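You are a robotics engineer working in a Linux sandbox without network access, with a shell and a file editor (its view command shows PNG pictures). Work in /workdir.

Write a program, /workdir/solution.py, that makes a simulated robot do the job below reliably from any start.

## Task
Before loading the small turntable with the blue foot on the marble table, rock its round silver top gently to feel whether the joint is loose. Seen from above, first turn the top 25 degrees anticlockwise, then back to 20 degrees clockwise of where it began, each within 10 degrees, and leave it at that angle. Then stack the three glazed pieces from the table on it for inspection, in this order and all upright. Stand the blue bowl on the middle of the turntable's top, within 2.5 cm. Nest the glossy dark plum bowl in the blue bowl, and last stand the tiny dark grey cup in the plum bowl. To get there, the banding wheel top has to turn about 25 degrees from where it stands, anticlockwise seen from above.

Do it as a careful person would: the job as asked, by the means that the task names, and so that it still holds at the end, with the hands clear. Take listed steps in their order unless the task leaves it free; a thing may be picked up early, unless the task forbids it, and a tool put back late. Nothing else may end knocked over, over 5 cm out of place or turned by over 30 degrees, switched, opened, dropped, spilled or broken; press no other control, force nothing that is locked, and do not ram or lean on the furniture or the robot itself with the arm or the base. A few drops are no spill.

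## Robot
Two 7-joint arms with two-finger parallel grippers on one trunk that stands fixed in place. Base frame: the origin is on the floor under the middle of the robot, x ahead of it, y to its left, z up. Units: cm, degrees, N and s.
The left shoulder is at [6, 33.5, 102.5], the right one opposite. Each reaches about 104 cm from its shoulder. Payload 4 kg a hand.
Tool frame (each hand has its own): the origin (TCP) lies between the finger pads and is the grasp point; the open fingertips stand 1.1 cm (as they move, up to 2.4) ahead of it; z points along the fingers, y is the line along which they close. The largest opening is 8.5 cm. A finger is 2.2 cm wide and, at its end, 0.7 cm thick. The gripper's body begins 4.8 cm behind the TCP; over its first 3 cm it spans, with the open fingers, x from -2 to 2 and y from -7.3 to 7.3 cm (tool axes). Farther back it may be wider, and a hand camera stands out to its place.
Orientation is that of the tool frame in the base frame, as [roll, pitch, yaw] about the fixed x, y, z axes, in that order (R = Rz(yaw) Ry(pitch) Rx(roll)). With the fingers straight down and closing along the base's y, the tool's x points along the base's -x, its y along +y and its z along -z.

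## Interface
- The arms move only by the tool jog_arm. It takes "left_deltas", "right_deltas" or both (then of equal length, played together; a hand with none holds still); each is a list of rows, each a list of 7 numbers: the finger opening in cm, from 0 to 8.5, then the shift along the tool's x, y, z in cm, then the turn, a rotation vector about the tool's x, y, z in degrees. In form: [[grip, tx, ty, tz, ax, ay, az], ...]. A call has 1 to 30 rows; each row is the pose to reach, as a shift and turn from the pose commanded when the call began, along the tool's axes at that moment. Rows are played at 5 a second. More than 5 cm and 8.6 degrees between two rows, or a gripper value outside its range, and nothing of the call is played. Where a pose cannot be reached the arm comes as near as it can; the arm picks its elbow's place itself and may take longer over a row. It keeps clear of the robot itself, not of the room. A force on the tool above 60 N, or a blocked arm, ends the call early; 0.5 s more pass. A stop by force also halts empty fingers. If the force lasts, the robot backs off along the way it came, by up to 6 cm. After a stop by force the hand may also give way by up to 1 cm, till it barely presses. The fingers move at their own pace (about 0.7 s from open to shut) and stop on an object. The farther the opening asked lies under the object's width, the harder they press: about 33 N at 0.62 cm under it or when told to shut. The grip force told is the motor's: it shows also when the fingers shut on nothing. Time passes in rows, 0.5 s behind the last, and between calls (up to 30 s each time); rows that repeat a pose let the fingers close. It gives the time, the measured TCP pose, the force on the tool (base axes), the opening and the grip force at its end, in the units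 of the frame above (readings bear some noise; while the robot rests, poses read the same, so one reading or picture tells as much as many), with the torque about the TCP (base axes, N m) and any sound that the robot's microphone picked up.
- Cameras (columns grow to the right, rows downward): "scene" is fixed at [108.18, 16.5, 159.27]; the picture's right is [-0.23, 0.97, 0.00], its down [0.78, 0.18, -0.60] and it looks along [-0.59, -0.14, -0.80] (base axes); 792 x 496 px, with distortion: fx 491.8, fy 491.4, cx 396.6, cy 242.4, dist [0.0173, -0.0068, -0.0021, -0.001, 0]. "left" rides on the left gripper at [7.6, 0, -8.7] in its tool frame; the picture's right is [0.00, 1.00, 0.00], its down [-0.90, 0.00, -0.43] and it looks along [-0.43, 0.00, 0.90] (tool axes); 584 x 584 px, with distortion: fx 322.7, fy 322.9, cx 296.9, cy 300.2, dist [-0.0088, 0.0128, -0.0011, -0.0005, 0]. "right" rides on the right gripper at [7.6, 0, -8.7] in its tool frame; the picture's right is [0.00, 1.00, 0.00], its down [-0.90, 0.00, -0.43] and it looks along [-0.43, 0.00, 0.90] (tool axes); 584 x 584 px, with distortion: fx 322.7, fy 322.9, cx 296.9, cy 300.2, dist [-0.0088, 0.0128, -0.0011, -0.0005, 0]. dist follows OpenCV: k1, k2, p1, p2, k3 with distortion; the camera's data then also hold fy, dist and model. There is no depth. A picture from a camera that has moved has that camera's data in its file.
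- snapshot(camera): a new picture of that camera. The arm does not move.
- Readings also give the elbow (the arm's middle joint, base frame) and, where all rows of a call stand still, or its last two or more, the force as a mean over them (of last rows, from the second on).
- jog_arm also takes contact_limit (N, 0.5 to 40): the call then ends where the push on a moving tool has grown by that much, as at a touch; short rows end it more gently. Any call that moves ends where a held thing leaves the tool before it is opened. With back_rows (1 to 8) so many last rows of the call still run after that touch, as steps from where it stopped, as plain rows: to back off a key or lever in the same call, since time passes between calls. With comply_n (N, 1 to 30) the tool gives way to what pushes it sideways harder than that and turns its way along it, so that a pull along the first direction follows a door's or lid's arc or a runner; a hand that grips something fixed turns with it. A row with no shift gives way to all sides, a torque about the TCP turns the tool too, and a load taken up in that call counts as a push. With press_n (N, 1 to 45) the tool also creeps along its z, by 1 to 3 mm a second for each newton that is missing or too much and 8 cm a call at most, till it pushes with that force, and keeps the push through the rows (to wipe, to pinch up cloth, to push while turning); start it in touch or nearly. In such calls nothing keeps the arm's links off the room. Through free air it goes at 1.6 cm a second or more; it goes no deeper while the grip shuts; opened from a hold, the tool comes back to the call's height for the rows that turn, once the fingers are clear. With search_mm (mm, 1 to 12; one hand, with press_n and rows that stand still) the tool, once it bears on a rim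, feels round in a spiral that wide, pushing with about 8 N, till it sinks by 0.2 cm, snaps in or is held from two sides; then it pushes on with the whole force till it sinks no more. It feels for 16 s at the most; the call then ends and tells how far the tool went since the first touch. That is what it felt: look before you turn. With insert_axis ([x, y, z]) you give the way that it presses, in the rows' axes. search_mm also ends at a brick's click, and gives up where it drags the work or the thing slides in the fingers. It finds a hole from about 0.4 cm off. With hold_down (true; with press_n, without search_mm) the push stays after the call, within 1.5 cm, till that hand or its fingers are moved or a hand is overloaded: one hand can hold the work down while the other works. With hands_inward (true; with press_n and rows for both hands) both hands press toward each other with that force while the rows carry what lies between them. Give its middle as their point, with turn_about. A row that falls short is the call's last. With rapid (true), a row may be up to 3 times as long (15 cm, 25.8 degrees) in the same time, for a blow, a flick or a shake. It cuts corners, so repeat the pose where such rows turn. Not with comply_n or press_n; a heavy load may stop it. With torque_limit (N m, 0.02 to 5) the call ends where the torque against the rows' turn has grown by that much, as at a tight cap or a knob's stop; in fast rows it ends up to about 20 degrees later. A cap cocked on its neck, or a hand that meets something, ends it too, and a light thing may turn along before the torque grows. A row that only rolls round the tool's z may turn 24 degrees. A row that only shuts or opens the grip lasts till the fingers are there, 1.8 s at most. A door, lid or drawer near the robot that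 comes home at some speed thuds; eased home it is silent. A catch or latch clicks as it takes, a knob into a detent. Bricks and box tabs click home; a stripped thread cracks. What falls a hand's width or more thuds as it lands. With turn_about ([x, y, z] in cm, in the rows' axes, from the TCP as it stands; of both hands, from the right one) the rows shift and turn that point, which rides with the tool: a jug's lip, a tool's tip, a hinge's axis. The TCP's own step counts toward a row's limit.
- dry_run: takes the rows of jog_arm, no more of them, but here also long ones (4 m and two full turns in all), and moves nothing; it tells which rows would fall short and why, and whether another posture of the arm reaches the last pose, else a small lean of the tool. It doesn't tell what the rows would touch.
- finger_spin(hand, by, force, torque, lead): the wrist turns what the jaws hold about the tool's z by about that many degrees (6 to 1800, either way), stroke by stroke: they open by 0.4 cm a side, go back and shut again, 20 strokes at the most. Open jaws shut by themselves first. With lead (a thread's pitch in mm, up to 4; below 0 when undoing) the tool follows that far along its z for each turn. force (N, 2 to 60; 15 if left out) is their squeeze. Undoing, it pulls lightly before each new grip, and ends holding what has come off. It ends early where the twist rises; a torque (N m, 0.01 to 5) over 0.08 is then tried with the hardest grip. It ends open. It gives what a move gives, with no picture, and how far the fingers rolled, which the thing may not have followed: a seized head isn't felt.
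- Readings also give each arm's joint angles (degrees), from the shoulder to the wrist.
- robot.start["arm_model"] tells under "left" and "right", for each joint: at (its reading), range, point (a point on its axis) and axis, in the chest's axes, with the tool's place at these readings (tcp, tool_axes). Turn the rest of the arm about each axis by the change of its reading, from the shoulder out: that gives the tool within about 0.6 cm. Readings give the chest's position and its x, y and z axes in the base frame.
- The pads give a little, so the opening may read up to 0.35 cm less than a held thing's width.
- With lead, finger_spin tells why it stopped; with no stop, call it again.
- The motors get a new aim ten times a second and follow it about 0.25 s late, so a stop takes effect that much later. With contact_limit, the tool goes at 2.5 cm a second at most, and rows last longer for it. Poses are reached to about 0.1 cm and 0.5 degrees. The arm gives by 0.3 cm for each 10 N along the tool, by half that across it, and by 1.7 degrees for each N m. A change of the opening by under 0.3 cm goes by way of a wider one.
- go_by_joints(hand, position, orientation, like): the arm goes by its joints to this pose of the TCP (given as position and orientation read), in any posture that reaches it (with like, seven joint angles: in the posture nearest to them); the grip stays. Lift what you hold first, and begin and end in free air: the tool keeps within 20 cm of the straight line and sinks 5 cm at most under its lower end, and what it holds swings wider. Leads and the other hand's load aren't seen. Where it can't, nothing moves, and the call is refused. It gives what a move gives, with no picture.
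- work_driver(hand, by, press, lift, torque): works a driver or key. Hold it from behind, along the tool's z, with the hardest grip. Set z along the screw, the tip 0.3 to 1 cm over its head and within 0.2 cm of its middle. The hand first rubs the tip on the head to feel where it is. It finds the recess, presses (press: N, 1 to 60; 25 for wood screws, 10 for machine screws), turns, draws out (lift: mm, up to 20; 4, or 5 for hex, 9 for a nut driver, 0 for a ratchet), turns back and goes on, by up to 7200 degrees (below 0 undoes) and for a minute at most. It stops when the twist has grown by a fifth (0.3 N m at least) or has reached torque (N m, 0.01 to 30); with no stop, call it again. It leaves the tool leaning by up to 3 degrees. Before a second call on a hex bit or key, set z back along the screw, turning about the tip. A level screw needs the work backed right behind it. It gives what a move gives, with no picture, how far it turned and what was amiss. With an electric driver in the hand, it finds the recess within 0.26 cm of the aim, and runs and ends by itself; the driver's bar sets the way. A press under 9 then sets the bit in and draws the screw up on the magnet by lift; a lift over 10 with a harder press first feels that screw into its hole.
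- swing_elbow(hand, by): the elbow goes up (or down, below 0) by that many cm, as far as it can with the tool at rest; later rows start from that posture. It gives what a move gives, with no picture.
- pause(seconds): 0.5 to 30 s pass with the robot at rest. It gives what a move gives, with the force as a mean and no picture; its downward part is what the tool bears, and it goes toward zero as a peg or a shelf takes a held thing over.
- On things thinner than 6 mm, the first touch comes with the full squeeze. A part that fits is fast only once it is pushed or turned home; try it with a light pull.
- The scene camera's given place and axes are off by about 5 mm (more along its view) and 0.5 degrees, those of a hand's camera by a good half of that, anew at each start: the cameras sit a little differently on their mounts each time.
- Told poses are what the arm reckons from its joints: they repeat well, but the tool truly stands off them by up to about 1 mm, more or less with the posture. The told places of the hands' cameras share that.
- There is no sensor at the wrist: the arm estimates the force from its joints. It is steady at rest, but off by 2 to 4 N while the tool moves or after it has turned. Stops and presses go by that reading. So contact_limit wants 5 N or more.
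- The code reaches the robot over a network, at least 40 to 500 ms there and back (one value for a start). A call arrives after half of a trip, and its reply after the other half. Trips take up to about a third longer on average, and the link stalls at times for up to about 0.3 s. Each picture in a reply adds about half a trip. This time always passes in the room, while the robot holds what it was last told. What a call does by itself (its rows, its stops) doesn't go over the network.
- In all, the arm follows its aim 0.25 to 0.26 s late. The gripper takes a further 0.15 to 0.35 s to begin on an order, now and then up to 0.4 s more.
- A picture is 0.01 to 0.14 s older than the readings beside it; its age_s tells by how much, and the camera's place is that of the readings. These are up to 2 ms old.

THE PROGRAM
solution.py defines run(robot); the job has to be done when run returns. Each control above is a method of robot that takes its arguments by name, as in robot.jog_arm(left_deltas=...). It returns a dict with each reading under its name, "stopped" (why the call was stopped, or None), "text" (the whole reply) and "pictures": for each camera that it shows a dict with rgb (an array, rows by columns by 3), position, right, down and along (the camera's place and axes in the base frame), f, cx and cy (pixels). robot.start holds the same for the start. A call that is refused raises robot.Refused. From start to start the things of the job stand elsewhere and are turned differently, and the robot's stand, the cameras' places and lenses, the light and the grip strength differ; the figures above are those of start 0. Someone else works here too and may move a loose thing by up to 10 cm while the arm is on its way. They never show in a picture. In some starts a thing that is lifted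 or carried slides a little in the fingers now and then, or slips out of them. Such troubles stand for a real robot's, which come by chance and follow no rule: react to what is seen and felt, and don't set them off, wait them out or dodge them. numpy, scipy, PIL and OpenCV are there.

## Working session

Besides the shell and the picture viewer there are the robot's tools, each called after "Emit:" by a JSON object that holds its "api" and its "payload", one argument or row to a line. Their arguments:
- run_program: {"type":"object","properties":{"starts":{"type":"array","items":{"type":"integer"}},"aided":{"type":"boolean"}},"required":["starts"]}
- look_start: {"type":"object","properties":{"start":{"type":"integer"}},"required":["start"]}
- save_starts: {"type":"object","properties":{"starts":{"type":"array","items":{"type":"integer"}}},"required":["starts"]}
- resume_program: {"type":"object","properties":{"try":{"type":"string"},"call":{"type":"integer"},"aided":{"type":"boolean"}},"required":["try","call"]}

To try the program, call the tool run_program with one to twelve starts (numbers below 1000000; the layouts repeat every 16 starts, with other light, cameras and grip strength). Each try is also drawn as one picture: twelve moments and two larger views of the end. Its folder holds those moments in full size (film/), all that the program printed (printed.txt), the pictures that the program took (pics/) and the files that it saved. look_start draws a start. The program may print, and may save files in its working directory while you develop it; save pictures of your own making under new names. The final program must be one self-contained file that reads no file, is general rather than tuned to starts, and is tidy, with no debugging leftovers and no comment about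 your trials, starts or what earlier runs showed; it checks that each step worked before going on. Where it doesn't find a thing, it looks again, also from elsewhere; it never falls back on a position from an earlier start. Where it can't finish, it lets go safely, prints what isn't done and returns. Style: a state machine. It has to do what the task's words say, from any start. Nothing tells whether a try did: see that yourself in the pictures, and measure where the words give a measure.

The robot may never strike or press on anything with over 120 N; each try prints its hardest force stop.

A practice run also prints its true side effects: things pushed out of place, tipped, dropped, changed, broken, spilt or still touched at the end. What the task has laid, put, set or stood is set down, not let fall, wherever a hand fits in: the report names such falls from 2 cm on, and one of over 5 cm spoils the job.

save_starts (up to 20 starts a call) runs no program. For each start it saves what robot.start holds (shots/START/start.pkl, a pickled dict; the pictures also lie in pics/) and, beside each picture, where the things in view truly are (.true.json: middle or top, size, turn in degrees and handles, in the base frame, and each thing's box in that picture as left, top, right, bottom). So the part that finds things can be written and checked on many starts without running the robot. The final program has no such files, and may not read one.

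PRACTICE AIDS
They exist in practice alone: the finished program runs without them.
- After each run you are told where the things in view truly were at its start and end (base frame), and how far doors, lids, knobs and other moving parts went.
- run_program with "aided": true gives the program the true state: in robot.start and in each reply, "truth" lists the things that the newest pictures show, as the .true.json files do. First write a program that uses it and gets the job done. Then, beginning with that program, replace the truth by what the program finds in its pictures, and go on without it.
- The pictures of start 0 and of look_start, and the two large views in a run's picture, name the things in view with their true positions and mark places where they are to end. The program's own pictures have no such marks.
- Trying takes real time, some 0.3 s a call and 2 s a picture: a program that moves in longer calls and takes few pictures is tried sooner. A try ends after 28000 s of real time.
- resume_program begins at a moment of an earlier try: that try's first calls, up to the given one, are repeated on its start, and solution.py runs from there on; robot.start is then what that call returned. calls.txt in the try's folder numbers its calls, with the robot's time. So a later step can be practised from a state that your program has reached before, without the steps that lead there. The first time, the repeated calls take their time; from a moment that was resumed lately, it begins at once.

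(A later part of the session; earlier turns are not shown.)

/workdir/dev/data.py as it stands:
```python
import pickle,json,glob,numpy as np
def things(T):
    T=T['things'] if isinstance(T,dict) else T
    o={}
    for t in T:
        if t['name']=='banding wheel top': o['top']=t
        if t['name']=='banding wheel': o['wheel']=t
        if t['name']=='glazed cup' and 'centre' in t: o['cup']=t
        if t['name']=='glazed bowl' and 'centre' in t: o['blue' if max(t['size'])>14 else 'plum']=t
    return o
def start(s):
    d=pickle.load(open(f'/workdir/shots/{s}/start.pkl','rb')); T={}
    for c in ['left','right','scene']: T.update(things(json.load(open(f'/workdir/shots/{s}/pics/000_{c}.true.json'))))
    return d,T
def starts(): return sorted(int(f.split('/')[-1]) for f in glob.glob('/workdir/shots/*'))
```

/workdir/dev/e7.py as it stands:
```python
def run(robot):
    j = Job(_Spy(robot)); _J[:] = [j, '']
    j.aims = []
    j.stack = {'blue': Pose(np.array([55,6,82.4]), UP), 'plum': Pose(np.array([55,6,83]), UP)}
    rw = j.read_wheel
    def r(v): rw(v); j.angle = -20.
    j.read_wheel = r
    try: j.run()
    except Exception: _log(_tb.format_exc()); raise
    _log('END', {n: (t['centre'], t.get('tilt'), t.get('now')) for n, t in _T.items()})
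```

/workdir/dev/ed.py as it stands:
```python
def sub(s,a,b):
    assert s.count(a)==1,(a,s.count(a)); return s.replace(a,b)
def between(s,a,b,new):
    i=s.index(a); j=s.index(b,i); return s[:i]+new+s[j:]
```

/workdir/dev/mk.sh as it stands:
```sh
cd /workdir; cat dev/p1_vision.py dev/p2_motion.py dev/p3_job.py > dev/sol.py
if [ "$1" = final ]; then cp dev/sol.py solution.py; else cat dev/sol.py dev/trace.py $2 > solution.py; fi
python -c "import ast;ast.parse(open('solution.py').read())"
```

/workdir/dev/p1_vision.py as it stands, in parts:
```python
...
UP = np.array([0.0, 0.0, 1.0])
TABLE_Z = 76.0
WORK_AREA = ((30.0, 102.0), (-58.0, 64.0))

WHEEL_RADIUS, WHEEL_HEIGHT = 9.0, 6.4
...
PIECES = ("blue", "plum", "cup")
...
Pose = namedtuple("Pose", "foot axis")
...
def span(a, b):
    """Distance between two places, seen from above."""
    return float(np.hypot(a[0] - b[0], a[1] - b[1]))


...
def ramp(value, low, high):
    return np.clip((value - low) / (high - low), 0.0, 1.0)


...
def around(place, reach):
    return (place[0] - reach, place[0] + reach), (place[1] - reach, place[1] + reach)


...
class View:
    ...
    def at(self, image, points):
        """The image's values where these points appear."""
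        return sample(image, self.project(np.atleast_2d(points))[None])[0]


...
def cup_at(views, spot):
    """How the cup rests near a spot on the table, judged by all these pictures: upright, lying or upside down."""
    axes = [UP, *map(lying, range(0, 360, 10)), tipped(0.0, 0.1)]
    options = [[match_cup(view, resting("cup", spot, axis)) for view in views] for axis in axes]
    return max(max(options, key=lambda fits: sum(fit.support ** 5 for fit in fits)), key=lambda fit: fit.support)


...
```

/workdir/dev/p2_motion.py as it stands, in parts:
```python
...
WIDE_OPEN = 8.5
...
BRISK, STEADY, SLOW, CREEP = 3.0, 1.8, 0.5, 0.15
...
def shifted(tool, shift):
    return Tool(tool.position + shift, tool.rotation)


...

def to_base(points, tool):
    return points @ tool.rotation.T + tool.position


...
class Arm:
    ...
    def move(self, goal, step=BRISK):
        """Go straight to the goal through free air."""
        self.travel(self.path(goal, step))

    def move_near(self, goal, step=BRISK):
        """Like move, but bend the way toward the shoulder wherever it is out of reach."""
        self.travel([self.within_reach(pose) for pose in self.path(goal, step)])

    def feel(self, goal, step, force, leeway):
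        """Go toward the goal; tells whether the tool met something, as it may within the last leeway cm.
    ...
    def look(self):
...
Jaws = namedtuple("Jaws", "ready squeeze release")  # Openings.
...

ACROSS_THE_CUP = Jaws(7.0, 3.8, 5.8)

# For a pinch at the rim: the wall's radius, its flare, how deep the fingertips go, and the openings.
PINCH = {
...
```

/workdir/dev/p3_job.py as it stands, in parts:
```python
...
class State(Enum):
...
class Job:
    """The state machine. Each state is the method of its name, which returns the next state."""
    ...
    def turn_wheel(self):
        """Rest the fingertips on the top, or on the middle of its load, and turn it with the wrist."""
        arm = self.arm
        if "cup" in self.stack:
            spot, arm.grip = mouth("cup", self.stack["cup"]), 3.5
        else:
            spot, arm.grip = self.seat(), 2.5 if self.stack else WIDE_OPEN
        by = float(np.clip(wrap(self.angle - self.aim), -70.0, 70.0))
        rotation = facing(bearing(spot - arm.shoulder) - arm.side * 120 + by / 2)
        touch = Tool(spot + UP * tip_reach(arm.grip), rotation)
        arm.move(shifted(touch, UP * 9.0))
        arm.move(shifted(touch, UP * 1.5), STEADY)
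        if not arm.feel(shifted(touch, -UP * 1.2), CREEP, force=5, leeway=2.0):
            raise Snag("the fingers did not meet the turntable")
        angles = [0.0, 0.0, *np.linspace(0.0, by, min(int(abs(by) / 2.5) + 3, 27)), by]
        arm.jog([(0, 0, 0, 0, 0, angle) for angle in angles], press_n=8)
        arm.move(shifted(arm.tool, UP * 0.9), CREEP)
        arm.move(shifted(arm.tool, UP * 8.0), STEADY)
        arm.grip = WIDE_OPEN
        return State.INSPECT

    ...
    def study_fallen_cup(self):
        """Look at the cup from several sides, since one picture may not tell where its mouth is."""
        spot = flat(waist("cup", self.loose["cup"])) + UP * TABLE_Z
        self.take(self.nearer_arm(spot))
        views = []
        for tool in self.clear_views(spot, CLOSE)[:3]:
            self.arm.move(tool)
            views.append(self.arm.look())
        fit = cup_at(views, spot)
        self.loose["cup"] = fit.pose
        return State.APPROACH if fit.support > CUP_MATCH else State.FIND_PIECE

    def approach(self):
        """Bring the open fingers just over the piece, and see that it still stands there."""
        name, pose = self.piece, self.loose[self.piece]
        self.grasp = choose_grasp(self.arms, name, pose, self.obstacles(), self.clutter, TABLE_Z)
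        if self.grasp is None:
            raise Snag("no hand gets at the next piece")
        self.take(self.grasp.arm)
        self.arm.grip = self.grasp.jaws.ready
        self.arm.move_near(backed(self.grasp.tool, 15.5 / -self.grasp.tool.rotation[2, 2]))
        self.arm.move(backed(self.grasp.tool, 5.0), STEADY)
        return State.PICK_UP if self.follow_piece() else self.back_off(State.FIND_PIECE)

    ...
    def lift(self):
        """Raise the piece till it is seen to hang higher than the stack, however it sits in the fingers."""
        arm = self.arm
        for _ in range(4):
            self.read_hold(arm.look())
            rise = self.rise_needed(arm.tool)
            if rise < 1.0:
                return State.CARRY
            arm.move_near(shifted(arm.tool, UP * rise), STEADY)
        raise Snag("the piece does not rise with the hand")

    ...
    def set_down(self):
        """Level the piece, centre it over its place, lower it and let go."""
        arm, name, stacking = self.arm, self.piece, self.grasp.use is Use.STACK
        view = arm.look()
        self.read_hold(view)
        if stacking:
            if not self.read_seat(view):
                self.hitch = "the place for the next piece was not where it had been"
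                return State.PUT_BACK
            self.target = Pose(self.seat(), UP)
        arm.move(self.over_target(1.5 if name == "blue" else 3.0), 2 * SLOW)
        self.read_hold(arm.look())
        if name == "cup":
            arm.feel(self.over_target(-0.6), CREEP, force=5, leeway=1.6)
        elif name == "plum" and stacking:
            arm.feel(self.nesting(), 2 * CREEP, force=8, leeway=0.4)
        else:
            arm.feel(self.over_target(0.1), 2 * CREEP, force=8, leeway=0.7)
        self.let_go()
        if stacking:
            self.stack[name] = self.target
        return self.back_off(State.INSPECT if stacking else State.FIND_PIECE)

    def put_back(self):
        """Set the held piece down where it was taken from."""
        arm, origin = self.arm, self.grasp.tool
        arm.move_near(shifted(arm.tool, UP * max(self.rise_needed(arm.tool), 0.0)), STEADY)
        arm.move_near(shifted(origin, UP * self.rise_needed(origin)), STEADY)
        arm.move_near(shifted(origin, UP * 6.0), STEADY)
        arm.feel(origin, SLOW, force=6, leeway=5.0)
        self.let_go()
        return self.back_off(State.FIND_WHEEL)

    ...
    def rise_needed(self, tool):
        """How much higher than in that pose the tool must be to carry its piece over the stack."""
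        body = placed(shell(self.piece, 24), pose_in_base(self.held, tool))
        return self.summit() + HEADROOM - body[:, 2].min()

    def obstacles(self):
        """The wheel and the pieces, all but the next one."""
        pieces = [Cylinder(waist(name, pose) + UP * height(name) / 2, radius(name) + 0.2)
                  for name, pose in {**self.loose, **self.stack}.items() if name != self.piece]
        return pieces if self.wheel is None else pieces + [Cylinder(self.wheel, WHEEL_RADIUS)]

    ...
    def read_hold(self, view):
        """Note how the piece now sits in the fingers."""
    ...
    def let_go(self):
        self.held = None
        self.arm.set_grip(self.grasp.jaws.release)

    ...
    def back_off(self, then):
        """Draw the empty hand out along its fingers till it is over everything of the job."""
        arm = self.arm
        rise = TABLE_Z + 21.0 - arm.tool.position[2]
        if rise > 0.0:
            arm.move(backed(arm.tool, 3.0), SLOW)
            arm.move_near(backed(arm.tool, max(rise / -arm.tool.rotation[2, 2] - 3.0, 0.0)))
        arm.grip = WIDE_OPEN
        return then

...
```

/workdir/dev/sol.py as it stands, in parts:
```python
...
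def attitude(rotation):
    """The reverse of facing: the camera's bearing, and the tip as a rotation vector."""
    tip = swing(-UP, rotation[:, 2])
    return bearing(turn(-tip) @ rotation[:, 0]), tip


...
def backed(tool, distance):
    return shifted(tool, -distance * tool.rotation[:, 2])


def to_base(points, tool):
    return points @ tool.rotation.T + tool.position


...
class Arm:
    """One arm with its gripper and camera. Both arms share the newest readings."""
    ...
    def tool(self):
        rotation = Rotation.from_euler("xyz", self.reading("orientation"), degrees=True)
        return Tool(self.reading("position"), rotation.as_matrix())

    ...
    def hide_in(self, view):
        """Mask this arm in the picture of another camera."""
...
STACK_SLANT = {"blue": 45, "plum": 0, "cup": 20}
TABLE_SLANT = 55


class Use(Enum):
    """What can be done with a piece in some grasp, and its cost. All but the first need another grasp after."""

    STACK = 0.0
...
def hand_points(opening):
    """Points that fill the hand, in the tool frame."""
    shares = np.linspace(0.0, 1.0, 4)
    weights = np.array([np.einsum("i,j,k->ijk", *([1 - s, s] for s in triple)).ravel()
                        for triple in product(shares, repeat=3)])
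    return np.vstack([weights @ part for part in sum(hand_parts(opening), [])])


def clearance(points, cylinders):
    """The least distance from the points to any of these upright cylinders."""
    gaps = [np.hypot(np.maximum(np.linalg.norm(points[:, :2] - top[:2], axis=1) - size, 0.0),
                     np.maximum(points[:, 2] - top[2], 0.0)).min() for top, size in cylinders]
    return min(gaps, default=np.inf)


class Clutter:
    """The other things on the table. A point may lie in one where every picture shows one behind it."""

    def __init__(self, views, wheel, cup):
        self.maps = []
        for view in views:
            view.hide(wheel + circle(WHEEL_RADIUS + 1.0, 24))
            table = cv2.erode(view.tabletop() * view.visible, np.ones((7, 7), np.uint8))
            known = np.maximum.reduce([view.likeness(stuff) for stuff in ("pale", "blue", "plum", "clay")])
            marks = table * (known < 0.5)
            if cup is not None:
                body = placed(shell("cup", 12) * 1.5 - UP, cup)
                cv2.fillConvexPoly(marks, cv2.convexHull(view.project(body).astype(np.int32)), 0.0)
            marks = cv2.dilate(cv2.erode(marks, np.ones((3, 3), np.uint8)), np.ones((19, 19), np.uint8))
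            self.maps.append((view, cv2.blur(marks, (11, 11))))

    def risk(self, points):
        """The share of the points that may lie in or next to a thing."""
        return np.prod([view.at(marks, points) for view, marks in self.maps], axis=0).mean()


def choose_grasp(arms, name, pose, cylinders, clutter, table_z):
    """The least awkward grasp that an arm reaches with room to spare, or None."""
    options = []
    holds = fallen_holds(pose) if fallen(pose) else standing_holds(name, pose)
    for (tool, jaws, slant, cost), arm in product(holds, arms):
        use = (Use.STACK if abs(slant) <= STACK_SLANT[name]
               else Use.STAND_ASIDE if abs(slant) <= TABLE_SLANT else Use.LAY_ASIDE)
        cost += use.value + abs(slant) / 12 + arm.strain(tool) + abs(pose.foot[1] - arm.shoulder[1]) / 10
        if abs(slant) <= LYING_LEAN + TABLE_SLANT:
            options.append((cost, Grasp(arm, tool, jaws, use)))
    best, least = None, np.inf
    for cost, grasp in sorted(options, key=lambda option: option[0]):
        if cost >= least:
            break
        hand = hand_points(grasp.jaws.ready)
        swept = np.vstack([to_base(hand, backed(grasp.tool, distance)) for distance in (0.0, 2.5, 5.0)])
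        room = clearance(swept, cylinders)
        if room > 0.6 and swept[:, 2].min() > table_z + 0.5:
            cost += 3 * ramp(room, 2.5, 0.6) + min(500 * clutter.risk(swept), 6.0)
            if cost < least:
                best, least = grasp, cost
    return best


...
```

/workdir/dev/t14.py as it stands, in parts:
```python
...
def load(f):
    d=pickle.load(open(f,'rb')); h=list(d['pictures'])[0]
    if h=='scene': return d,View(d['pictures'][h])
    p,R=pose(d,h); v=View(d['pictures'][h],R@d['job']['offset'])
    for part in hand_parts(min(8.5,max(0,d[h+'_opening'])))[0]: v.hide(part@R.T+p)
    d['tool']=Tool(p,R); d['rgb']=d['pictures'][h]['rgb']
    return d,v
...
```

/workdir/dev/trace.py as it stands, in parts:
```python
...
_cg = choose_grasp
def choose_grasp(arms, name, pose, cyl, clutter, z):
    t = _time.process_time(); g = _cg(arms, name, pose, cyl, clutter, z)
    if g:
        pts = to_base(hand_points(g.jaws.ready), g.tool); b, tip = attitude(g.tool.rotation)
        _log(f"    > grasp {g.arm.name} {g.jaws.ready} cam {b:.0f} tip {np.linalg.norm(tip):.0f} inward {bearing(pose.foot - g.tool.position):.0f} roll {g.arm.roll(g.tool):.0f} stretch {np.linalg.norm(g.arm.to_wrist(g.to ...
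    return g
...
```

View /workdir/v/m.png

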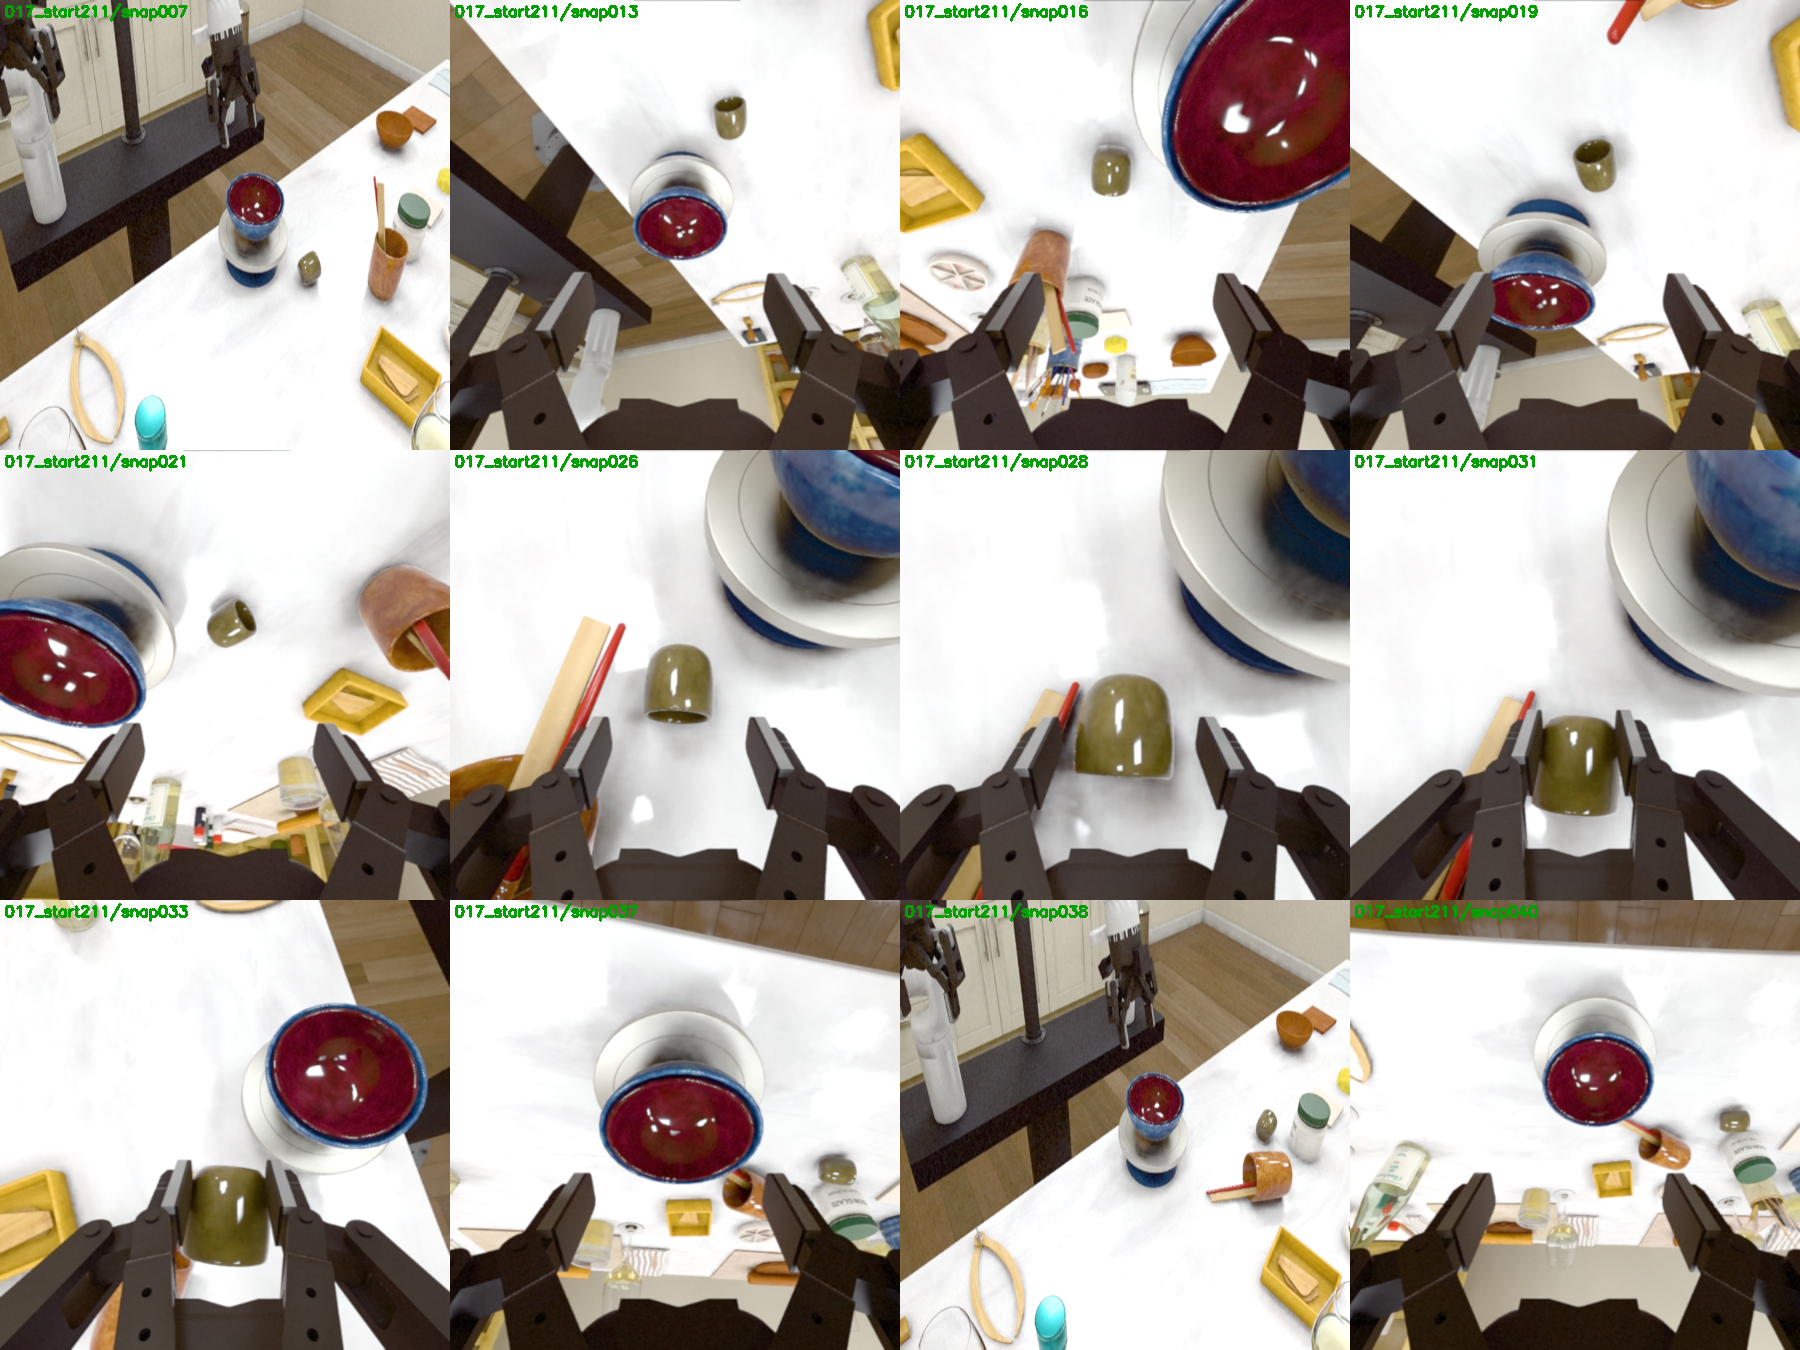

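View /workdir/runs/017_start211/film.png

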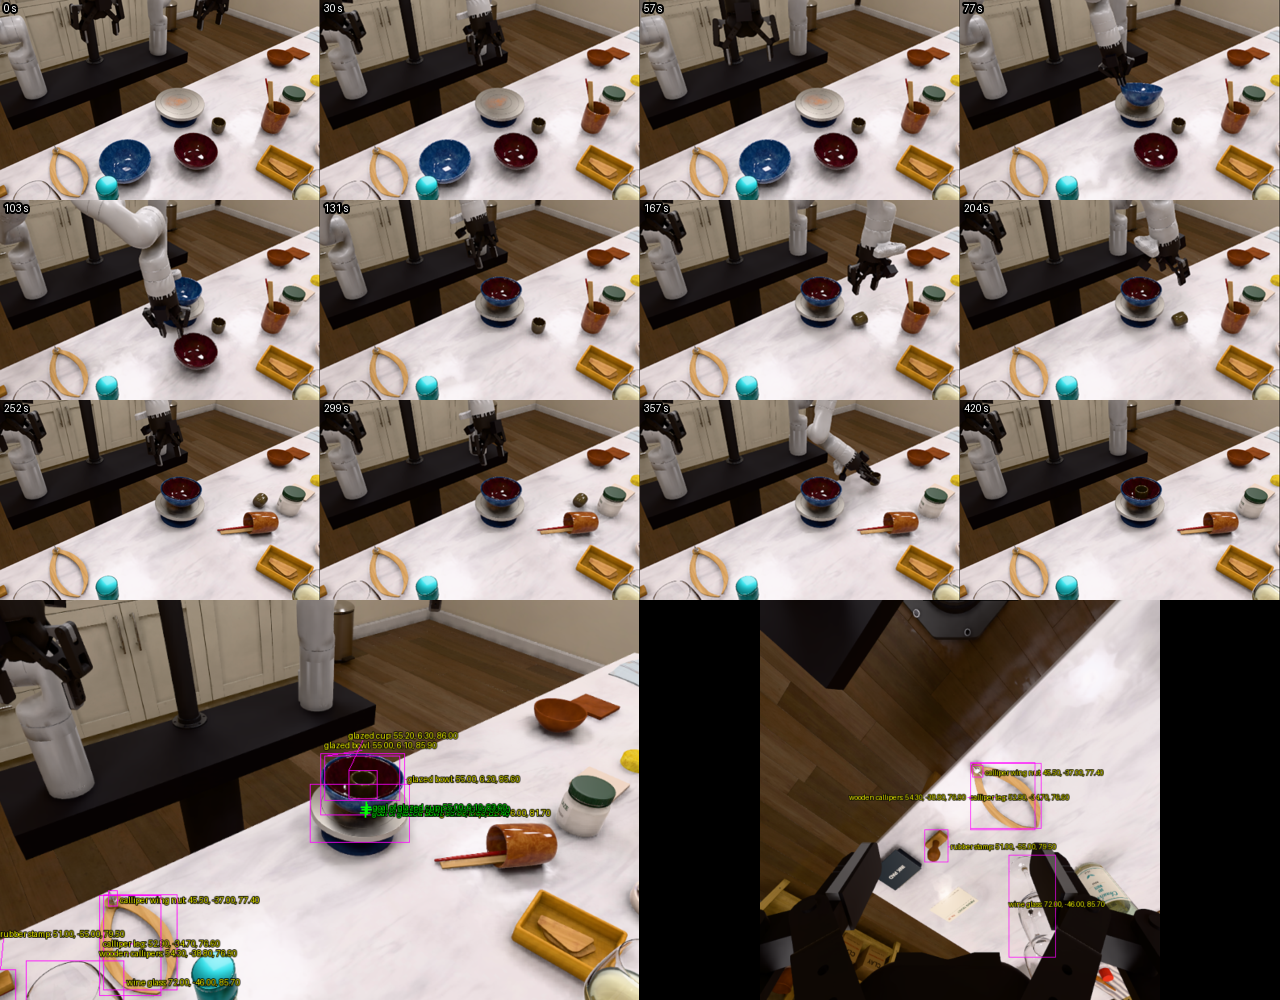

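```bash
cd /workdir; cat dev/ed.py; cat dev/t14.py | head -40; grep -h "> grasp" runs/01[234]_*/log.txt | awk '{for(i=1;i<=NF;i++) if($i=="risk") print $(i+1)}' | sort | uniq -c | tail -20; grep -h -A8 "PICK_UP cup" runs/01[34]_*/log.txt | grep -o "o=[345]\.[0-9]*" | sort | uniq -c
```

```text
def sub(s,a,b):
    assert s.count(a)==1,(a,s.count(a)); return s.replace(a,b)
def between(s,a,b,new):
    i=s.index(a); j=s.index(b,i); return s[:i]+new+s[j:]
from ov import *
from data import *
from sol import *
def load(f):
    d=pickle.load(open(f,'rb')); h=list(d['pictures'])[0]
    if h=='scene': return d,View(d['pictures'][h])
    p,R=pose(d,h); v=View(d['pictures'][h],R@d['job']['offset'])
    for part in hand_parts(min(8.5,max(0,d[h+'_opening'])))[0]: v.hide(part@R.T+p)
    d['tool']=Tool(p,R); d['rgb']=d['pictures'][h]['rgb']
    return d,v
if __name__=='__main__':
  ims=[]
  for r in sys.argv[1:]:
    fs=sorted(glob.glob(f'runs/{r}/snap*inspect*.pkl'))
    for f in fs[1:4]:
        d,v=load(f); W=np.array([*d['T']['top']['centre'][:2],82.4])
        px=v.project(grid(*around(W,9),0.04,82.4)).reshape(451,451,2)
        im=(np.clip(sample(v.rgb,px),0,1)**.6*255).astype(np.uint8)[...,::-1].copy(); cv2.putText(im,str(d['T']['top']['now']),(5,20),0,.6,(0,200,0),2)
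        if f==fs[2]: ims.append(cv2.resize(d['rgb'][...,::-1],(451,451)))
        ims.append(im)
  sheet(ims,4)
      3 0.0002
      2 0.0003
      2 0.0004
      1 0.0005
      1 0.0006
      1 0.0007
      2 0.0008
      1 0.0010
      1 0.0013
      1 0.0016
      2 0.0018
      1 0.0022
      1 0.0026
      1 0.0029
      2 0.0030
      1 0.0032
      1 0.0035
      1 0.0036
      1 0.0040
      2 0.0068
      1 o=4.03
      4 o=4.63
      6 o=4.64
      2 o=4.72
      2 o=4.73
      3 o=4.75
      2 o=4.76
      4 o=4.77
```

```bash
cd /workdir; grep -l "o=4.03" runs/01[34]_*/log.txt; grep -A12 "PICK_UP cup" runs/014_start211/log.txt | cut -c1-200 | head -30; cd dev; cp sol.py sol_old.py; cat > x1.py <<'EOF'
from ed import *
s=open('p2_motion.py').read()
s=sub(s,'''    """The other things on the table. A point may lie in one where every picture shows one behind it."""
''','''    """The other things on the table. A point may lie in one unless some picture shows none behind it."""
''')
s=sub(s,"self.maps.append((view, cv2.blur(marks, (11, 11))))","self.maps.append((view, 1.0 - cv2.blur(marks, (11, 11))))")
s=sub(s,"""        return np.prod([view.at(marks, points) for view, marks in self.maps], axis=0).mean()
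""","""        doubt = np.prod([1.0 - view.at(free, points) for view, free in self.maps], axis=0)
        return np.mean(doubt * (points[:, 2] < FREE_Z))
""")
s=sub(s,"""def choose_grasp(arms, name, pose, cylinders, clutter, table_z):""","""def choose_grasp(arms, name, pose, cylinders, clutter):""")
s=sub(s,"""        swept = np.vstack([to_base(hand, backed(grasp.tool, distance)) for distance in (0.0, 2.5, 5.0)])
        room = clearance(swept, cylinders)
        if room > 0.6 and swept[:, 2].min() > table_z + 0.5:
            cost += 3 * ramp(room, 2.5, 0.6) + min(500 * clutter.risk(swept), 6.0)
""","""        swept = np.vstack([to_base(hand, backed(grasp.tool, back)) + UP * rise for back, rise in WAY_IN])
        room = clearance(swept, cylinders)
        if room > 0.6 and swept[:, 2].min() > TABLE_Z + 0.5:
            cost += 3 * ramp(room, 2.5, 0.6) + 6 * np.log1p(150 * clutter.risk(swept))
""")
s=sub(s,"""TABLE_SLANT = 55
""","""TABLE_SLANT = 55

# The hand comes straight down, and then goes the last bit along its fingers: (distance back, height) on that way.
LEAD_IN = 5.0
WAY_IN = ((LEAD_IN, 10.0), (LEAD_IN, 5.0), (LEAD_IN, 0.0), (LEAD_IN / 2, 0.0), (0.0, 0.0))
""")
open('p2_motion.py','w').write(s)
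s=open('p1_vision.py').read()
s=sub(s,"TABLE_Z = 76.0\n","TABLE_Z = 76.0\nFREE_Z = TABLE_Z + 23.0  # Over the things that stand near the job.\n")
open('p1_vision.py','w').write(s)
s=open('trace.py').read()
s=sub(s,"def choose_grasp(arms, name, pose, cyl, clutter, z):","def choose_grasp(arms, name, pose, cyl, clutter):")
s=sub(s,"cyl, clutter, z)\n","cyl, clutter)\n")
open('trace.py','w').write(s)
s=open('p3_job.py').read()
s=sub(s,"self.clutter, TABLE_Z)","self.clutter)")
open('p3_job.py','w').write(s)
EOF
python x1.py; cd ..; bash dev/mk.sh dev
cat > dev/t33.py <<'EOF'
from t14 import *
import sol, sol_old, time
from multiprocessing import Pool
def one(a):
    r,n=a
    fs=sorted(glob.glob(f'{r}/snap*findpiece-{n}.pkl')); ap=sorted(glob.glob(f'{r}/snap*approach-{n}.pkl'))
    if not ap: return ''
    fs=[f for f in fs if f<ap[0]]
    nxt=pickle.load(open(ap[0],'rb')); out=[]
    for M in (sol_old,sol):
        (d0,v0),(d1,v1)=load(fs[0]),load(fs[-1])
        for h in ('left','right'): Arm(None,d0,h).hide_in(v0)
        j=M.Job(type('R',(),dict(start=d1,Refused=Exception)))
        j.wheel=nxt['job']['wheel']; j.stack={k:Pose(*p) for k,p in nxt['job']['stack'].items()}; j.loose={k:Pose(*p) for k,p in nxt['job']['loose'].items()}
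        C=M.Clutter([v0,v1],j.wheel,j.loose.get('cup')); t=time.time()
        g=M.choose_grasp(j.arms,n,j.loose[n],j.obstacles(),C,*([76.] if M is sol_old else []))
        b,tip=attitude(g.tool.rotation)
        out.append((f"{g.arm.name} {g.jaws.ready} cam {b:.0f} tip {np.linalg.norm(tip):.0f} {g.use.name}", f"{C.risk(to_base(hand_points(g.jaws.ready),g.tool)):.4f} {time.time()-t:.1f}s"))
    return f"{r} {n} {out}\n" if out[0][0]!=out[1][0] else ''
with Pool(8) as p: print(''.join(p.map(one,[(r,n) for r in sorted(glob.glob('runs/01[1234]_*')) for n in PIECES])))
EOF
python dev/t33.py 2>&1 | tail -30
```

```text
runs/014_start209/log.txt
runs/014_start210/log.txt
runs/014_start211/log.txt
runs/014_start218/log.txt
PICK_UP cup
  85 jog_ l t=157.7 P=[69.61,11.19,79.77] o=7.03 F=[1.0,1.8,-0.6] J6,7=[71.2,-10.3] 
  86 snap l t=157.7 
    > follow_piece True cup@[69.57 11.43 78.3 ] lean 0.0 err [-0.03  0.03  0.  ] true 0
  87 jog_ l t=160.2 P=[69.62,11.19,79.81] o=4.63 F=[0.3,1.3,-0.7] J6,7=[71.2,-10.7] cup=([69.6,11.2,78.3],53.0,0) 
  88 jog_ l t=161.9 P=[69.5,11.16,81.79] o=4.63 F=[-0.3,-0.8,-2.8] J6,7=[73.3,-10.6] cup=([69.5,11.2,80.3],53.0,0) 
CARRY cup
  89 snap l t=161.9 
    > read_hold [-0.13 -0.2   3.96] cup@[69.44 11.38 80.13] lean 0.4 err [-0.06  0.18 -0.17] true 0
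  90 jog_ l t=165.0 P=[69.0,11.44,94.95] o=3.84 F=[0.2,0.9,-1.0] J6,7=[90.7,-8.7] cup=([67.3,14.4,78.2],-13.0,83) stopped in row 12 (left hand): the held thing left the tool; the commanded pose is now
!! SNAG carry Snag('the left arm did not get where it should: stopped in row 12 (left hand): the held thing left the tool; the commanded pose is now the measured one')
RECOVER cup
  91 jog_ l t=166.6 P=[69.01,11.43,95.0] o=5.83 F=[0.4,-0.2,-2.5] J6,7=[90.7,-8.7] 
--
PICK_UP cup
  160 jog_ l t=329.2 P=[67.52,14.35,79.61] o=7.01 F=[-0.4,-0.7,0.0] J6,7=[64.3,82.3] 
  161 snap l t=329.2 
    > follow_piece True cup@[67.32 14.35 78.3 ] lean 0.0 err [ 0.02 -0.05  0.1 ] true 83
  162 jog_ l t=331.1 P=[67.62,14.32,79.72] o=4.75 F=[-0.3,-0.2,0.9] J6,7=[64.3,82.3] cup=([67.6,14.3,78.2],-14.0,83) 
  163 jog_ l t=332.9 P=[67.61,14.36,81.68] o=4.03 F=[0.4,-0.4,0.4] J6,7=[66.5,82.3] cup=([67.8,15.3,78.6],-14.0,72) 
CARRY cup
  164 snap l t=332.9 
    > read_hold [-0.6   0.28  4.28] cup@[67.3  14.29 79.66] lean 0.1 err [-0.5  -1.01  1.06] true 72
  165 jog_ l t=336.1 P=[67.63,14.33,97.09] o=4.03 F=[1.2,0.5,-2.7] J6,7=[87.8,82.2] cup=([67.8,15.3,94.0],-15.0,72) 
  166 jog_ l t=338.2 P=[61.3,9.99,97.02] o=3.79 F=[-1.8,-1.7,0.1] J6,7=[82.6,89.5] top=165.0 blue=([54.9,6.1,85.6],-119.0,0) plum=([54.9,6.1,85.9],-120.0,0) cup=([67.1,20.0,78.8],-34.0,46) stopped in 
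!! SNAG carry Snag('the left arm did not get where it should: stopped in row 8 (left hand): the held thing left the tool; the commanded pose is now the measured one')
RECOVER cup
runs/011_start1 plum [('right 4.0 cam 87 tip 13 STACK', '0.0003 0.4s'), ('right 4.0 cam 102 tip 13 STACK', '0.0000 0.4s')]
runs/011_start1 cup [('left 7.0 cam -132 tip 0 STACK', '0.0013 0.7s'), ('left 7.0 cam -147 tip 0 STACK', '0.0000 0.2s')]
runs/011_start13 plum [('right 4.0 cam 120 tip 13 STACK', '0.0000 0.2s'), ('right 4.0 cam 90 tip 13 STACK', '0.0000 0.3s')]
runs/011_start13 cup [('left 7.0 cam -115 tip 0 STACK', '0.0001 0.5s'), ('left 7.0 cam -145 tip 10 STACK', '0.0000 0.6s')]
runs/011_start14 plum [('right 4.0 cam 104 tip 23 STACK', '0.0163 0.5s'), ('right 4.0 cam 119 tip 23 STACK', '0.0008 0.4s')]
runs/011_start4 plum [('right 4.0 cam 84 tip 13 STACK', '0.0000 0.4s'), ('right 4.0 cam 99 tip 13 STACK', '0.0000 0.4s')]
runs/011_start7 cup [('left 7.0 cam -130 tip 20 STACK', '0.0000 0.2s'), ('left 7.0 cam -130 tip 10 STACK', '0.0000 0.5s')]
runs/011_start8 plum [('left 4.0 cam -119 tip 23 STACK', '0.0000 0.2s'), ('right 4.0 cam 106 tip 18 STACK', '0.0000 0.2s')]
runs/011_start9 blue [('right 4.0 cam -17 tip 16 STACK', '0.0001 0.2s'), ('right 4.0 cam 43 tip 16 STACK', '0.0001 0.2s')]
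runs/012_start15 plum [('right 4.0 cam 89 tip 13 STACK', '0.0029 0.2s'), ('right 4.0 cam 104 tip 13 STACK', '0.0000 0.4s')]
runs/012_start16 plum [('right 4.0 cam 76 tip 13 STACK', '0.0067 0.2s'), ('right 4.0 cam 91 tip 13 STACK', '0.0000 0.1s')]
runs/012_start17 plum [('right 4.0 cam 82 tip 23 STACK', '0.0000 0.2s'), ('right 4.0 cam 97 tip 13 STACK', '0.0000 0.2s')]
runs/012_start18 plum [('right 4.0 cam 72 tip 13 STACK', '0.0003 0.2s'), ('right 4.0 cam 102 tip 13 STACK', '0.0000 0.1s')]
runs/012_start21 blue [('right 4.0 cam 73 tip 25 STACK', '0.0008 0.4s'), ('right 4.0 cam 60 tip 19 STACK', '0.0002 0.3s')]
runs/012_start21 plum [('right 4.0 cam 109 tip 18 STACK', '0.0068 0.3s'), ('right 4.0 cam 79 tip 13 STACK', '0.0000 0.2s')]
runs/014_start210 plum [('right 4.0 cam 58 tip 13 STACK', '0.0017 0.4s'), ('right 4.0 cam 88 tip 13 STACK', '0.0000 0.2s')]
runs/014_start213 cup [('left 7.0 cam -124 tip 20 STACK', '0.0000 0.4s'), ('left 7.0 cam -109 tip 0 STACK', '0.0000 0.3s')]
runs/014_start214 plum [('right 4.0 cam 86 tip 13 STACK', '0.0013 0.3s'), ('right 4.0 cam 101 tip 13 STACK', '0.0000 0.5s')]
runs/014_start219 plum [('right 4.0 cam 71 tip 23 STACK', '0.0018 0.2s'), ('right 4.0 cam 86 tip 13 STACK', '0.0000 0.1s')]
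```

```bash
cd /workdir/dev; cat > x2.py <<'EOF'
from ed import *
s=open('p2_motion.py').read()
s=sub(s,"6 * np.log1p(150 * clutter.risk(swept))","6 * np.log1p(120 * clutter.risk(swept))")
s=sub(s,"ACROSS_THE_CUP = Jaws(7.0, 3.8, 5.8)\n","ACROSS_THE_CUP = Jaws(7.0, 3.8, 5.8)\nFIRM_ON_THE_CUP = 4.25  # With less opening the fingers have slid off its widest part.\n")
open('p2_motion.py','w').write(s)
s=open('p3_job.py').read()
s=sub(s,"""        self.arm.move_near(backed(self.grasp.tool, 15.5 / -self.grasp.tool.rotation[2, 2]))
        self.arm.move(backed(self.grasp.tool, 5.0), STEADY)
""","""        self.arm.move_near(overhead(backed(self.grasp.tool, LEAD_IN)))
        self.arm.move(backed(self.grasp.tool, LEAD_IN), STEADY)
""")
s=between(s,'        """Draw the empty hand out along','        arm.grip = WIDE_OPEN\n        return then','''        """Draw the empty hand out along its fingers, and raise it over everything around."""
        arm = self.arm
        if arm.tool.position[2] < FREE_Z - 2.0:
            arm.move(backed(arm.tool, 3.5), SLOW)
            arm.move_near(overhead(arm.tool))
''')
s=sub(s,"""            self.read_hold(arm.look())
            rise = self.rise_needed(arm.tool)
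""","""            self.read_hold(arm.look())
            if self.grasp.jaws is ACROSS_THE_CUP and arm.opening < FIRM_ON_THE_CUP:
                self.hitch = "the cup slid half out of the fingers"
                return State.PUT_BACK
            rise = self.rise_needed(arm.tool)
""")
s=between(s,"        arm.move_near(shifted(arm.tool, UP * max(self.rise_needed","        self.let_go()\n        return self.back_off(State.FIND_WHEEL)","""        if span(arm.tool.position, origin.position) > 3.0:
            arm.move_near(shifted(arm.tool, UP * max(self.rise_needed(arm.tool), 0.0)), STEADY)
            arm.move_near(shifted(origin, UP * self.rise_needed(origin)), STEADY)
        if arm.tool.position[2] > origin.position[2] + 6.0:
            arm.move_near(shifted(origin, UP * 6.0), STEADY)
        arm.feel(origin, SLOW, force=6, leeway=5.0)
""")
s=sub(s,"""        fit = cup_at(views, spot)
        self.loose["cup"] = fit.pose
""","""        fit = cup_at(views, spot)
        self.loose["cup"] = fit.pose
        self.clutter = Clutter([self.scene, *views], self.wheel, fit.pose)
""")
open('p3_job.py','w').write(s)
s=open('p2_motion.py').read()
s=sub(s,"""def to_base(points, tool):""",'''def overhead(tool):
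    return shifted(tool, UP * max(FREE_Z - tool.position[2], 0.0))


def to_base(points, tool):''')
open('p2_motion.py','w').write(s)
EOF
python x2.py; cd ..; bash dev/mk.sh dev dev/e7.py; python - <<'EOF'
import json,glob
seen={}
for f in glob.glob('/workdir/shots/*/pics/*.true.json'):
    T=json.load(open(f)); T=T['things'] if isinstance(T,dict) else T
    for t in T:
        if 'size' in t: seen.setdefault(t['name'],(t.get('centre'),t.get('top'),t['size']))
for k,v in seen.items(): print(k,v)
EOF
```

```text
glazed bowl ([65.0, -23.0, 79.1], None, [14.6, 13.9, 6.3])
banding wheel plate (None, [55.0, 6.0, 82.4], [12.4, 12.4])
glazed cup ([69.6, 11.4, 78.3], None, [4.8, 4.6, 4.6])
plum bowl (None, [74.0, -4.0, 76.6], [4.9, 4.9])
banding wheel ([55.0, 6.0, 78.1], None, [14.0, 14.0, 4.2])
wooden callipers ([54.3, -38.8, 76.9], None, [20.3, 6.1, 1.8])
wine glass ([72.0, -46.0, 85.7], None, [8.4, 8.2, 19.5])
lid ([85.0, -36.0, 104.7], None, [3.3, 3.3, 2.4])
white wine bottle ([85.0, -36.0, 90.8], None, [7.9, 7.9, 29.6])
stirring stick ([77.9, 27.0, 85.3], None, [1.6, 0.4, 18.0])
glaze brush ([77.1, 28.0, 85.4], None, [1.8, 0.9, 19.0])
rubber stamp ([56.0, -55.0, 79.5], None, [5.0, 2.8, 7.1])
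glaze jar lid ([78.0, 37.0, 84.4], None, [7.5, 7.4, 1.5])
brush beaker ([80.0, 23.0, 80.8], None, [7.6, 7.2, 9.5])
glaze jar ([78.0, 37.0, 80.4], None, [8.0, 8.0, 8.8])
bisque tile ([70.0, 52.0, 76.4], None, [9.0, 9.0, 0.9])
```

Emit:
{"api": "resume_program", "payload": {
  "try": "014_start211",
  "call": 93,
  "aided": true
}}

```text
start 211: the program ran to its end; ended at 313 s after 67 calls; force stops 0; side effects: none; picture: runs/018_start211/film.png
truly, at the start (base frame, cm): banding wheel top middle [55.0, 6.0, 81.7], turned to 90.0 degrees (shut 0.0, open 360.0); glazed bowl middle [65.0, -23.0, 79.1], turned 180.0 degrees; banding wheel plate top [55.0, 6.0, 82.4], turned 180.0 degrees; glazed bowl middle [74.0, -4.0, 78.8], turned -161.0 degrees; glazed bowl top [65.0, -23.0, 76.6], turned 180.0 degrees; glazed cup middle [69.6, 11.4, 78.3], turned 52.0 degrees; plum bowl top [74.0, -4.0, 76.6], turned -161.0 degrees; banding wheel middle [55.0, 6.0, 78.1], turned 90.0 degrees; stirring stick middle [77.9, 27.0, 85.3], turned -177.0 degrees; glaze brush middle [77.1, 28.0, 85.4], turned -174.0 degrees; calliper wing nut middle [45.5, -37.0, 77.4], turned to 0.0 degrees (shut 0.0, open 180.0); calliper leg middle [52.9, -34.7, 76.6], turned to 0.0 degrees (shut 0.0, open 60.0); glaze jar lid middle [78.0, 42.0, 84.4], turned -90.0 degrees; brush beaker middle [80.0, 28.0, 80.8], turned 180.0 degrees; wooden callipers middle [54.3, -38.8, 76.9], turned 180.0 degrees; glaze jar middle [78.0, 42.0, 80.4], turned -90.0 degrees
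truly, at the end (base frame, cm): banding wheel top middle [55.0, 6.0, 81.7], turned to 132.7 degrees (shut 0.0, open 360.0); glazed bowl middle [55.0, 6.2, 85.6], turned -151.0 degrees; banding wheel plate top [55.0, 6.0, 82.4], turned -137.0 degrees; glazed bowl middle [55.0, 6.1, 85.9], turned -151.0 degrees; glazed bowl top [55.0, 6.2, 83.0], turned -151.0 degrees; glazed cup middle [55.1, 6.1, 86.0], turned -76.0 degrees; plum bowl top [55.0, 6.1, 83.6], turned -151.0 degrees; calliper wing nut middle [45.5, -37.0, 77.4], turned to 0.0 degrees (shut 0.0, open 180.0); calliper leg middle [52.9, -34.7, 76.6], turned to 0.0 degrees (shut 0.0, open 60.0); wooden callipers middle [54.3, -38.8, 76.9], turned 180.0 degrees; rubber stamp middle [51.0, -55.0, 79.5], turned -90.0 degrees; wine glass middle [72.0, -46.0, 85.7], turned 180.0 degrees
truly, parts that move: banding wheel top turns from 0 (shut) to 360 (open) degrees: 90 at the start, 90 to 132.7 on the way, 132.7 at the end; calliper wing nut turns from 0 (shut) to 180 (open) degrees: 0 at the start, 0 to 0 on the way, 0 at the end; calliper leg turns from 0 (shut) to 60 (open) degrees: 0 at the start, 0 to 0 on the way, 0 at the end
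Done: the top was rocked and stands at -20 degrees, with the pieces stacked on it.
```

```bash
cd /workdir; sed -n '/^APPROACH/,$p' runs/018_start211/log.txt | grep -v "snap" | cut -c1-190 | head -50
```

```text
APPROACH cup
    > grasp left 7.0 cam -100 tip 30 inward -100 roll 97 stretch 64.3 fit FSTAND_ASIDE room 2.6 risk 0.0000 0.0s cup@[67.33 14.54 78.3 ] lean 83.0 err [0.03 0.14 0.1 ] true 83
  22 jog_ l t=221.7 P=[65.64,18.42,98.39] o=7.03 F=[-1.3,-1.1,-1.1] J6,7=[70.4,-21.0] 
  23 jog_ l t=226.7 P=[67.97,17.88,99.05] o=7.03 F=[0.3,-1.3,-1.1] J6,7=[87.7,83.8] 
  24 jog_ l t=229.9 P=[67.86,17.87,83.56] o=7.03 F=[0.4,0.8,0.9] J6,7=[69.7,87.4] 
    > follow_piece True cup@[67.18 14.44 78.3 ] lean 83.0 err [-0.12  0.04  0.1 ] true 83
PICK_UP cup
  26 jog_ l t=233.7 P=[67.28,15.28,79.34] o=7.03 F=[-0.3,-1.6,-1.3] J6,7=[63.2,86.2] 
    > follow_piece True cup@[67.3  14.42 78.3 ] lean 83.0 err [0.   0.02 0.1 ] true 83
  28 jog_ l t=235.6 P=[67.3,15.28,79.39] o=4.75 F=[0.0,-2.7,-1.6] J6,7=[63.2,86.3] cup=([67.1,14.4,78.2],-12.0,83) 
  29 jog_ l t=237.4 P=[67.33,15.29,81.34] o=4.75 F=[-1.1,-1.6,-3.7] J6,7=[65.0,85.8] cup=([67.2,14.4,80.2],-12.0,83) 
LIFT cup
    > read_hold [ 2.04 -0.14  2.74] cup@[67.33 14.43 80.25] lean 83.0 err [0.13 0.03 0.05] true 83
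  31 jog_ l t=240.8 P=[67.36,15.31,97.26] o=4.75 F=[-0.5,0.6,-2.7] J6,7=[83.2,82.0] cup=([67.2,14.4,96.1],-12.0,83) 
    > read_hold [ 2.04 -0.14  2.74] cup@[67.36 14.45 96.17] lean 83.0 err [0.16 0.05 0.17] true 83
CARRY cup
  33 jog_ l t=246.0 P=[53.53,24.06,96.94] o=4.75 F=[2.4,-2.0,-3.4] J6,7=[47.9,51.2] cup=([54.3,24.4,95.7],-56.0,13) 
  34 jog_ l t=247.8 P=[51.08,25.73,96.97] o=4.75 F=[2.1,-3.2,-0.6] J6,7=[60.9,39.4] cup=([52.0,26.2,95.9],-60.0,2) 
SET_DOWN cup
    > read_hold [ 2.04 -0.14  2.74] cup@[52.   26.09 96.  ] lean 0.1 err [ 0.   -0.11  0.1 ] true 2
  36 jog_ l t=253.0 P=[51.11,25.63,82.2] o=4.75 F=[2.7,-2.6,-1.7] J6,7=[69.9,8.8] cup=([52.0,26.2,81.1],-60.0,2) 
    > read_hold [ 2.04 -0.14  2.74] cup@[52.03 25.99 81.22] lean 0.4 err [ 0.03 -0.21  0.02] true 2
  38 jog_ l t=258.1 P=[51.05,25.65,79.73] o=4.75 F=[0.0,-1.0,-0.5] J6,7=[72.0,4.4] cup=([51.9,26.2,78.7],-59.0,2) 
  39 jog_ l t=259.6 P=[51.12,25.61,79.44] o=4.75 F=[-1.5,1.3,1.8] J6,7=[72.1,4.0] cup=([52.0,26.1,78.4],-59.0,2) stopped in row 5 (left hand): the force on the tool changed by as much as was
  40 jog_ l t=261.2 P=[51.12,25.61,79.44] o=5.88 F=[-1.5,1.7,1.4] J6,7=[72.1,4.0] cup=([52.0,26.2,78.3],-59.0,0) 
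  41 jog_ l t=263.8 P=[48.64,24.22,81.5] o=5.88 F=[1.1,1.0,-2.3] J6,7=[72.9,4.1] 
  42 jog_ l t=266.2 P=[48.65,24.19,99.06] o=5.88 F=[1.0,0.6,-1.2] J6,7=[63.8,42.5] 
FIND_PIECE cup
  44 jog_ l t=268.8 P=[43.91,24.65,109.94] o=8.52 F=[1.0,2.0,-1.2] J6,7=[67.8,123.5] 
APPROACH cup
    > grasp left 7.0 cam -120 tip 0 inward 0 roll 111 stretch 47.2 fit True room 4.5 risk 0.0000 0.1s cup@[51.9  26.28 78.3 ] lean 0.0 err [-0.1   0.08  0.  ] true 0
  46 jog_ l t=271.8 P=[51.82,26.23,99.05] o=7.03 F=[-1.5,2.8,0.3] J6,7=[70.6,100.7] 
  47 jog_ l t=274.8 P=[51.81,26.29,84.63] o=7.03 F=[-0.5,0.7,-0.7] J6,7=[48.6,95.9] 
    > follow_piece True cup@[51.97 26.21 78.3 ] lean 0.0 err [-0.03  0.01 -0.  ] true 0
PICK_UP cup
  49 jog_ l t=278.3 P=[52.09,26.15,79.73] o=7.03 F=[2.3,0.9,-1.7] J6,7=[40.9,93.2] 
    > follow_piece True cup@[51.97 26.21 78.3 ] lean 0.0 err [-0.03  0.01 -0.  ] true 0
  51 jog_ l t=280.3 P=[52.08,26.15,79.74] o=4.73 F=[1.9,1.0,-1.9] J6,7=[40.9,93.2] cup=([52.1,26.2,78.3],-59.0,0) 
  52 jog_ l t=282.1 P=[52.08,26.23,81.79] o=4.73 F=[0.4,-0.5,-2.7] J6,7=[43.9,94.1] cup=([52.1,26.2,80.4],-59.0,0) 
LIFT cup
    > read_hold [0.01 0.08 3.7 ] cup@[52.02 26.26 80.39] lean 0.0 err [-0.08  0.06 -0.01] true 0
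  54 jog_ l t=285.5 P=[52.08,26.25,97.36] o=4.68 F=[-0.2,0.5,-1.1] J6,7=[67.7,100.0] cup=([52.0,26.2,95.9],-56.0,0) 
    > read_hold [0.03 0.04 3.79] cup@[52.05 26.25 95.87] lean 0.2 err [-0.05  0.05 -0.03] true 0
CARRY cup
  56 jog_ l t=289.5 P=[54.88,5.97,97.53] o=4.68 F=[-0.4,1.0,-1.1] J6,7=[77.7,97.9] cup=([54.8,5.9,96.1],-76.0,0) 
SET_DOWN cup
    > read_hold [0.05 0.04 3.83] cup@[54.85  5.98 96.  ] lean 0.4 err [ 0.05  0.08 -0.1 ] true 0
    > read_seat True [55.14  6.14 83.84]
  58 jog_ l t=292.3 P=[55.09,6.22,90.65] o=4.68 F=[0.9,1.7,0.1] J6,7=[68.0,96.0] cup=([55.0,6.2,89.2],-76.0,1) 
    > read_hold [0.03 0.01 3.75] cup@[55.09  6.22 89.2 ] lean 0.2 err [0.09 0.02 0.  ] true 1
```

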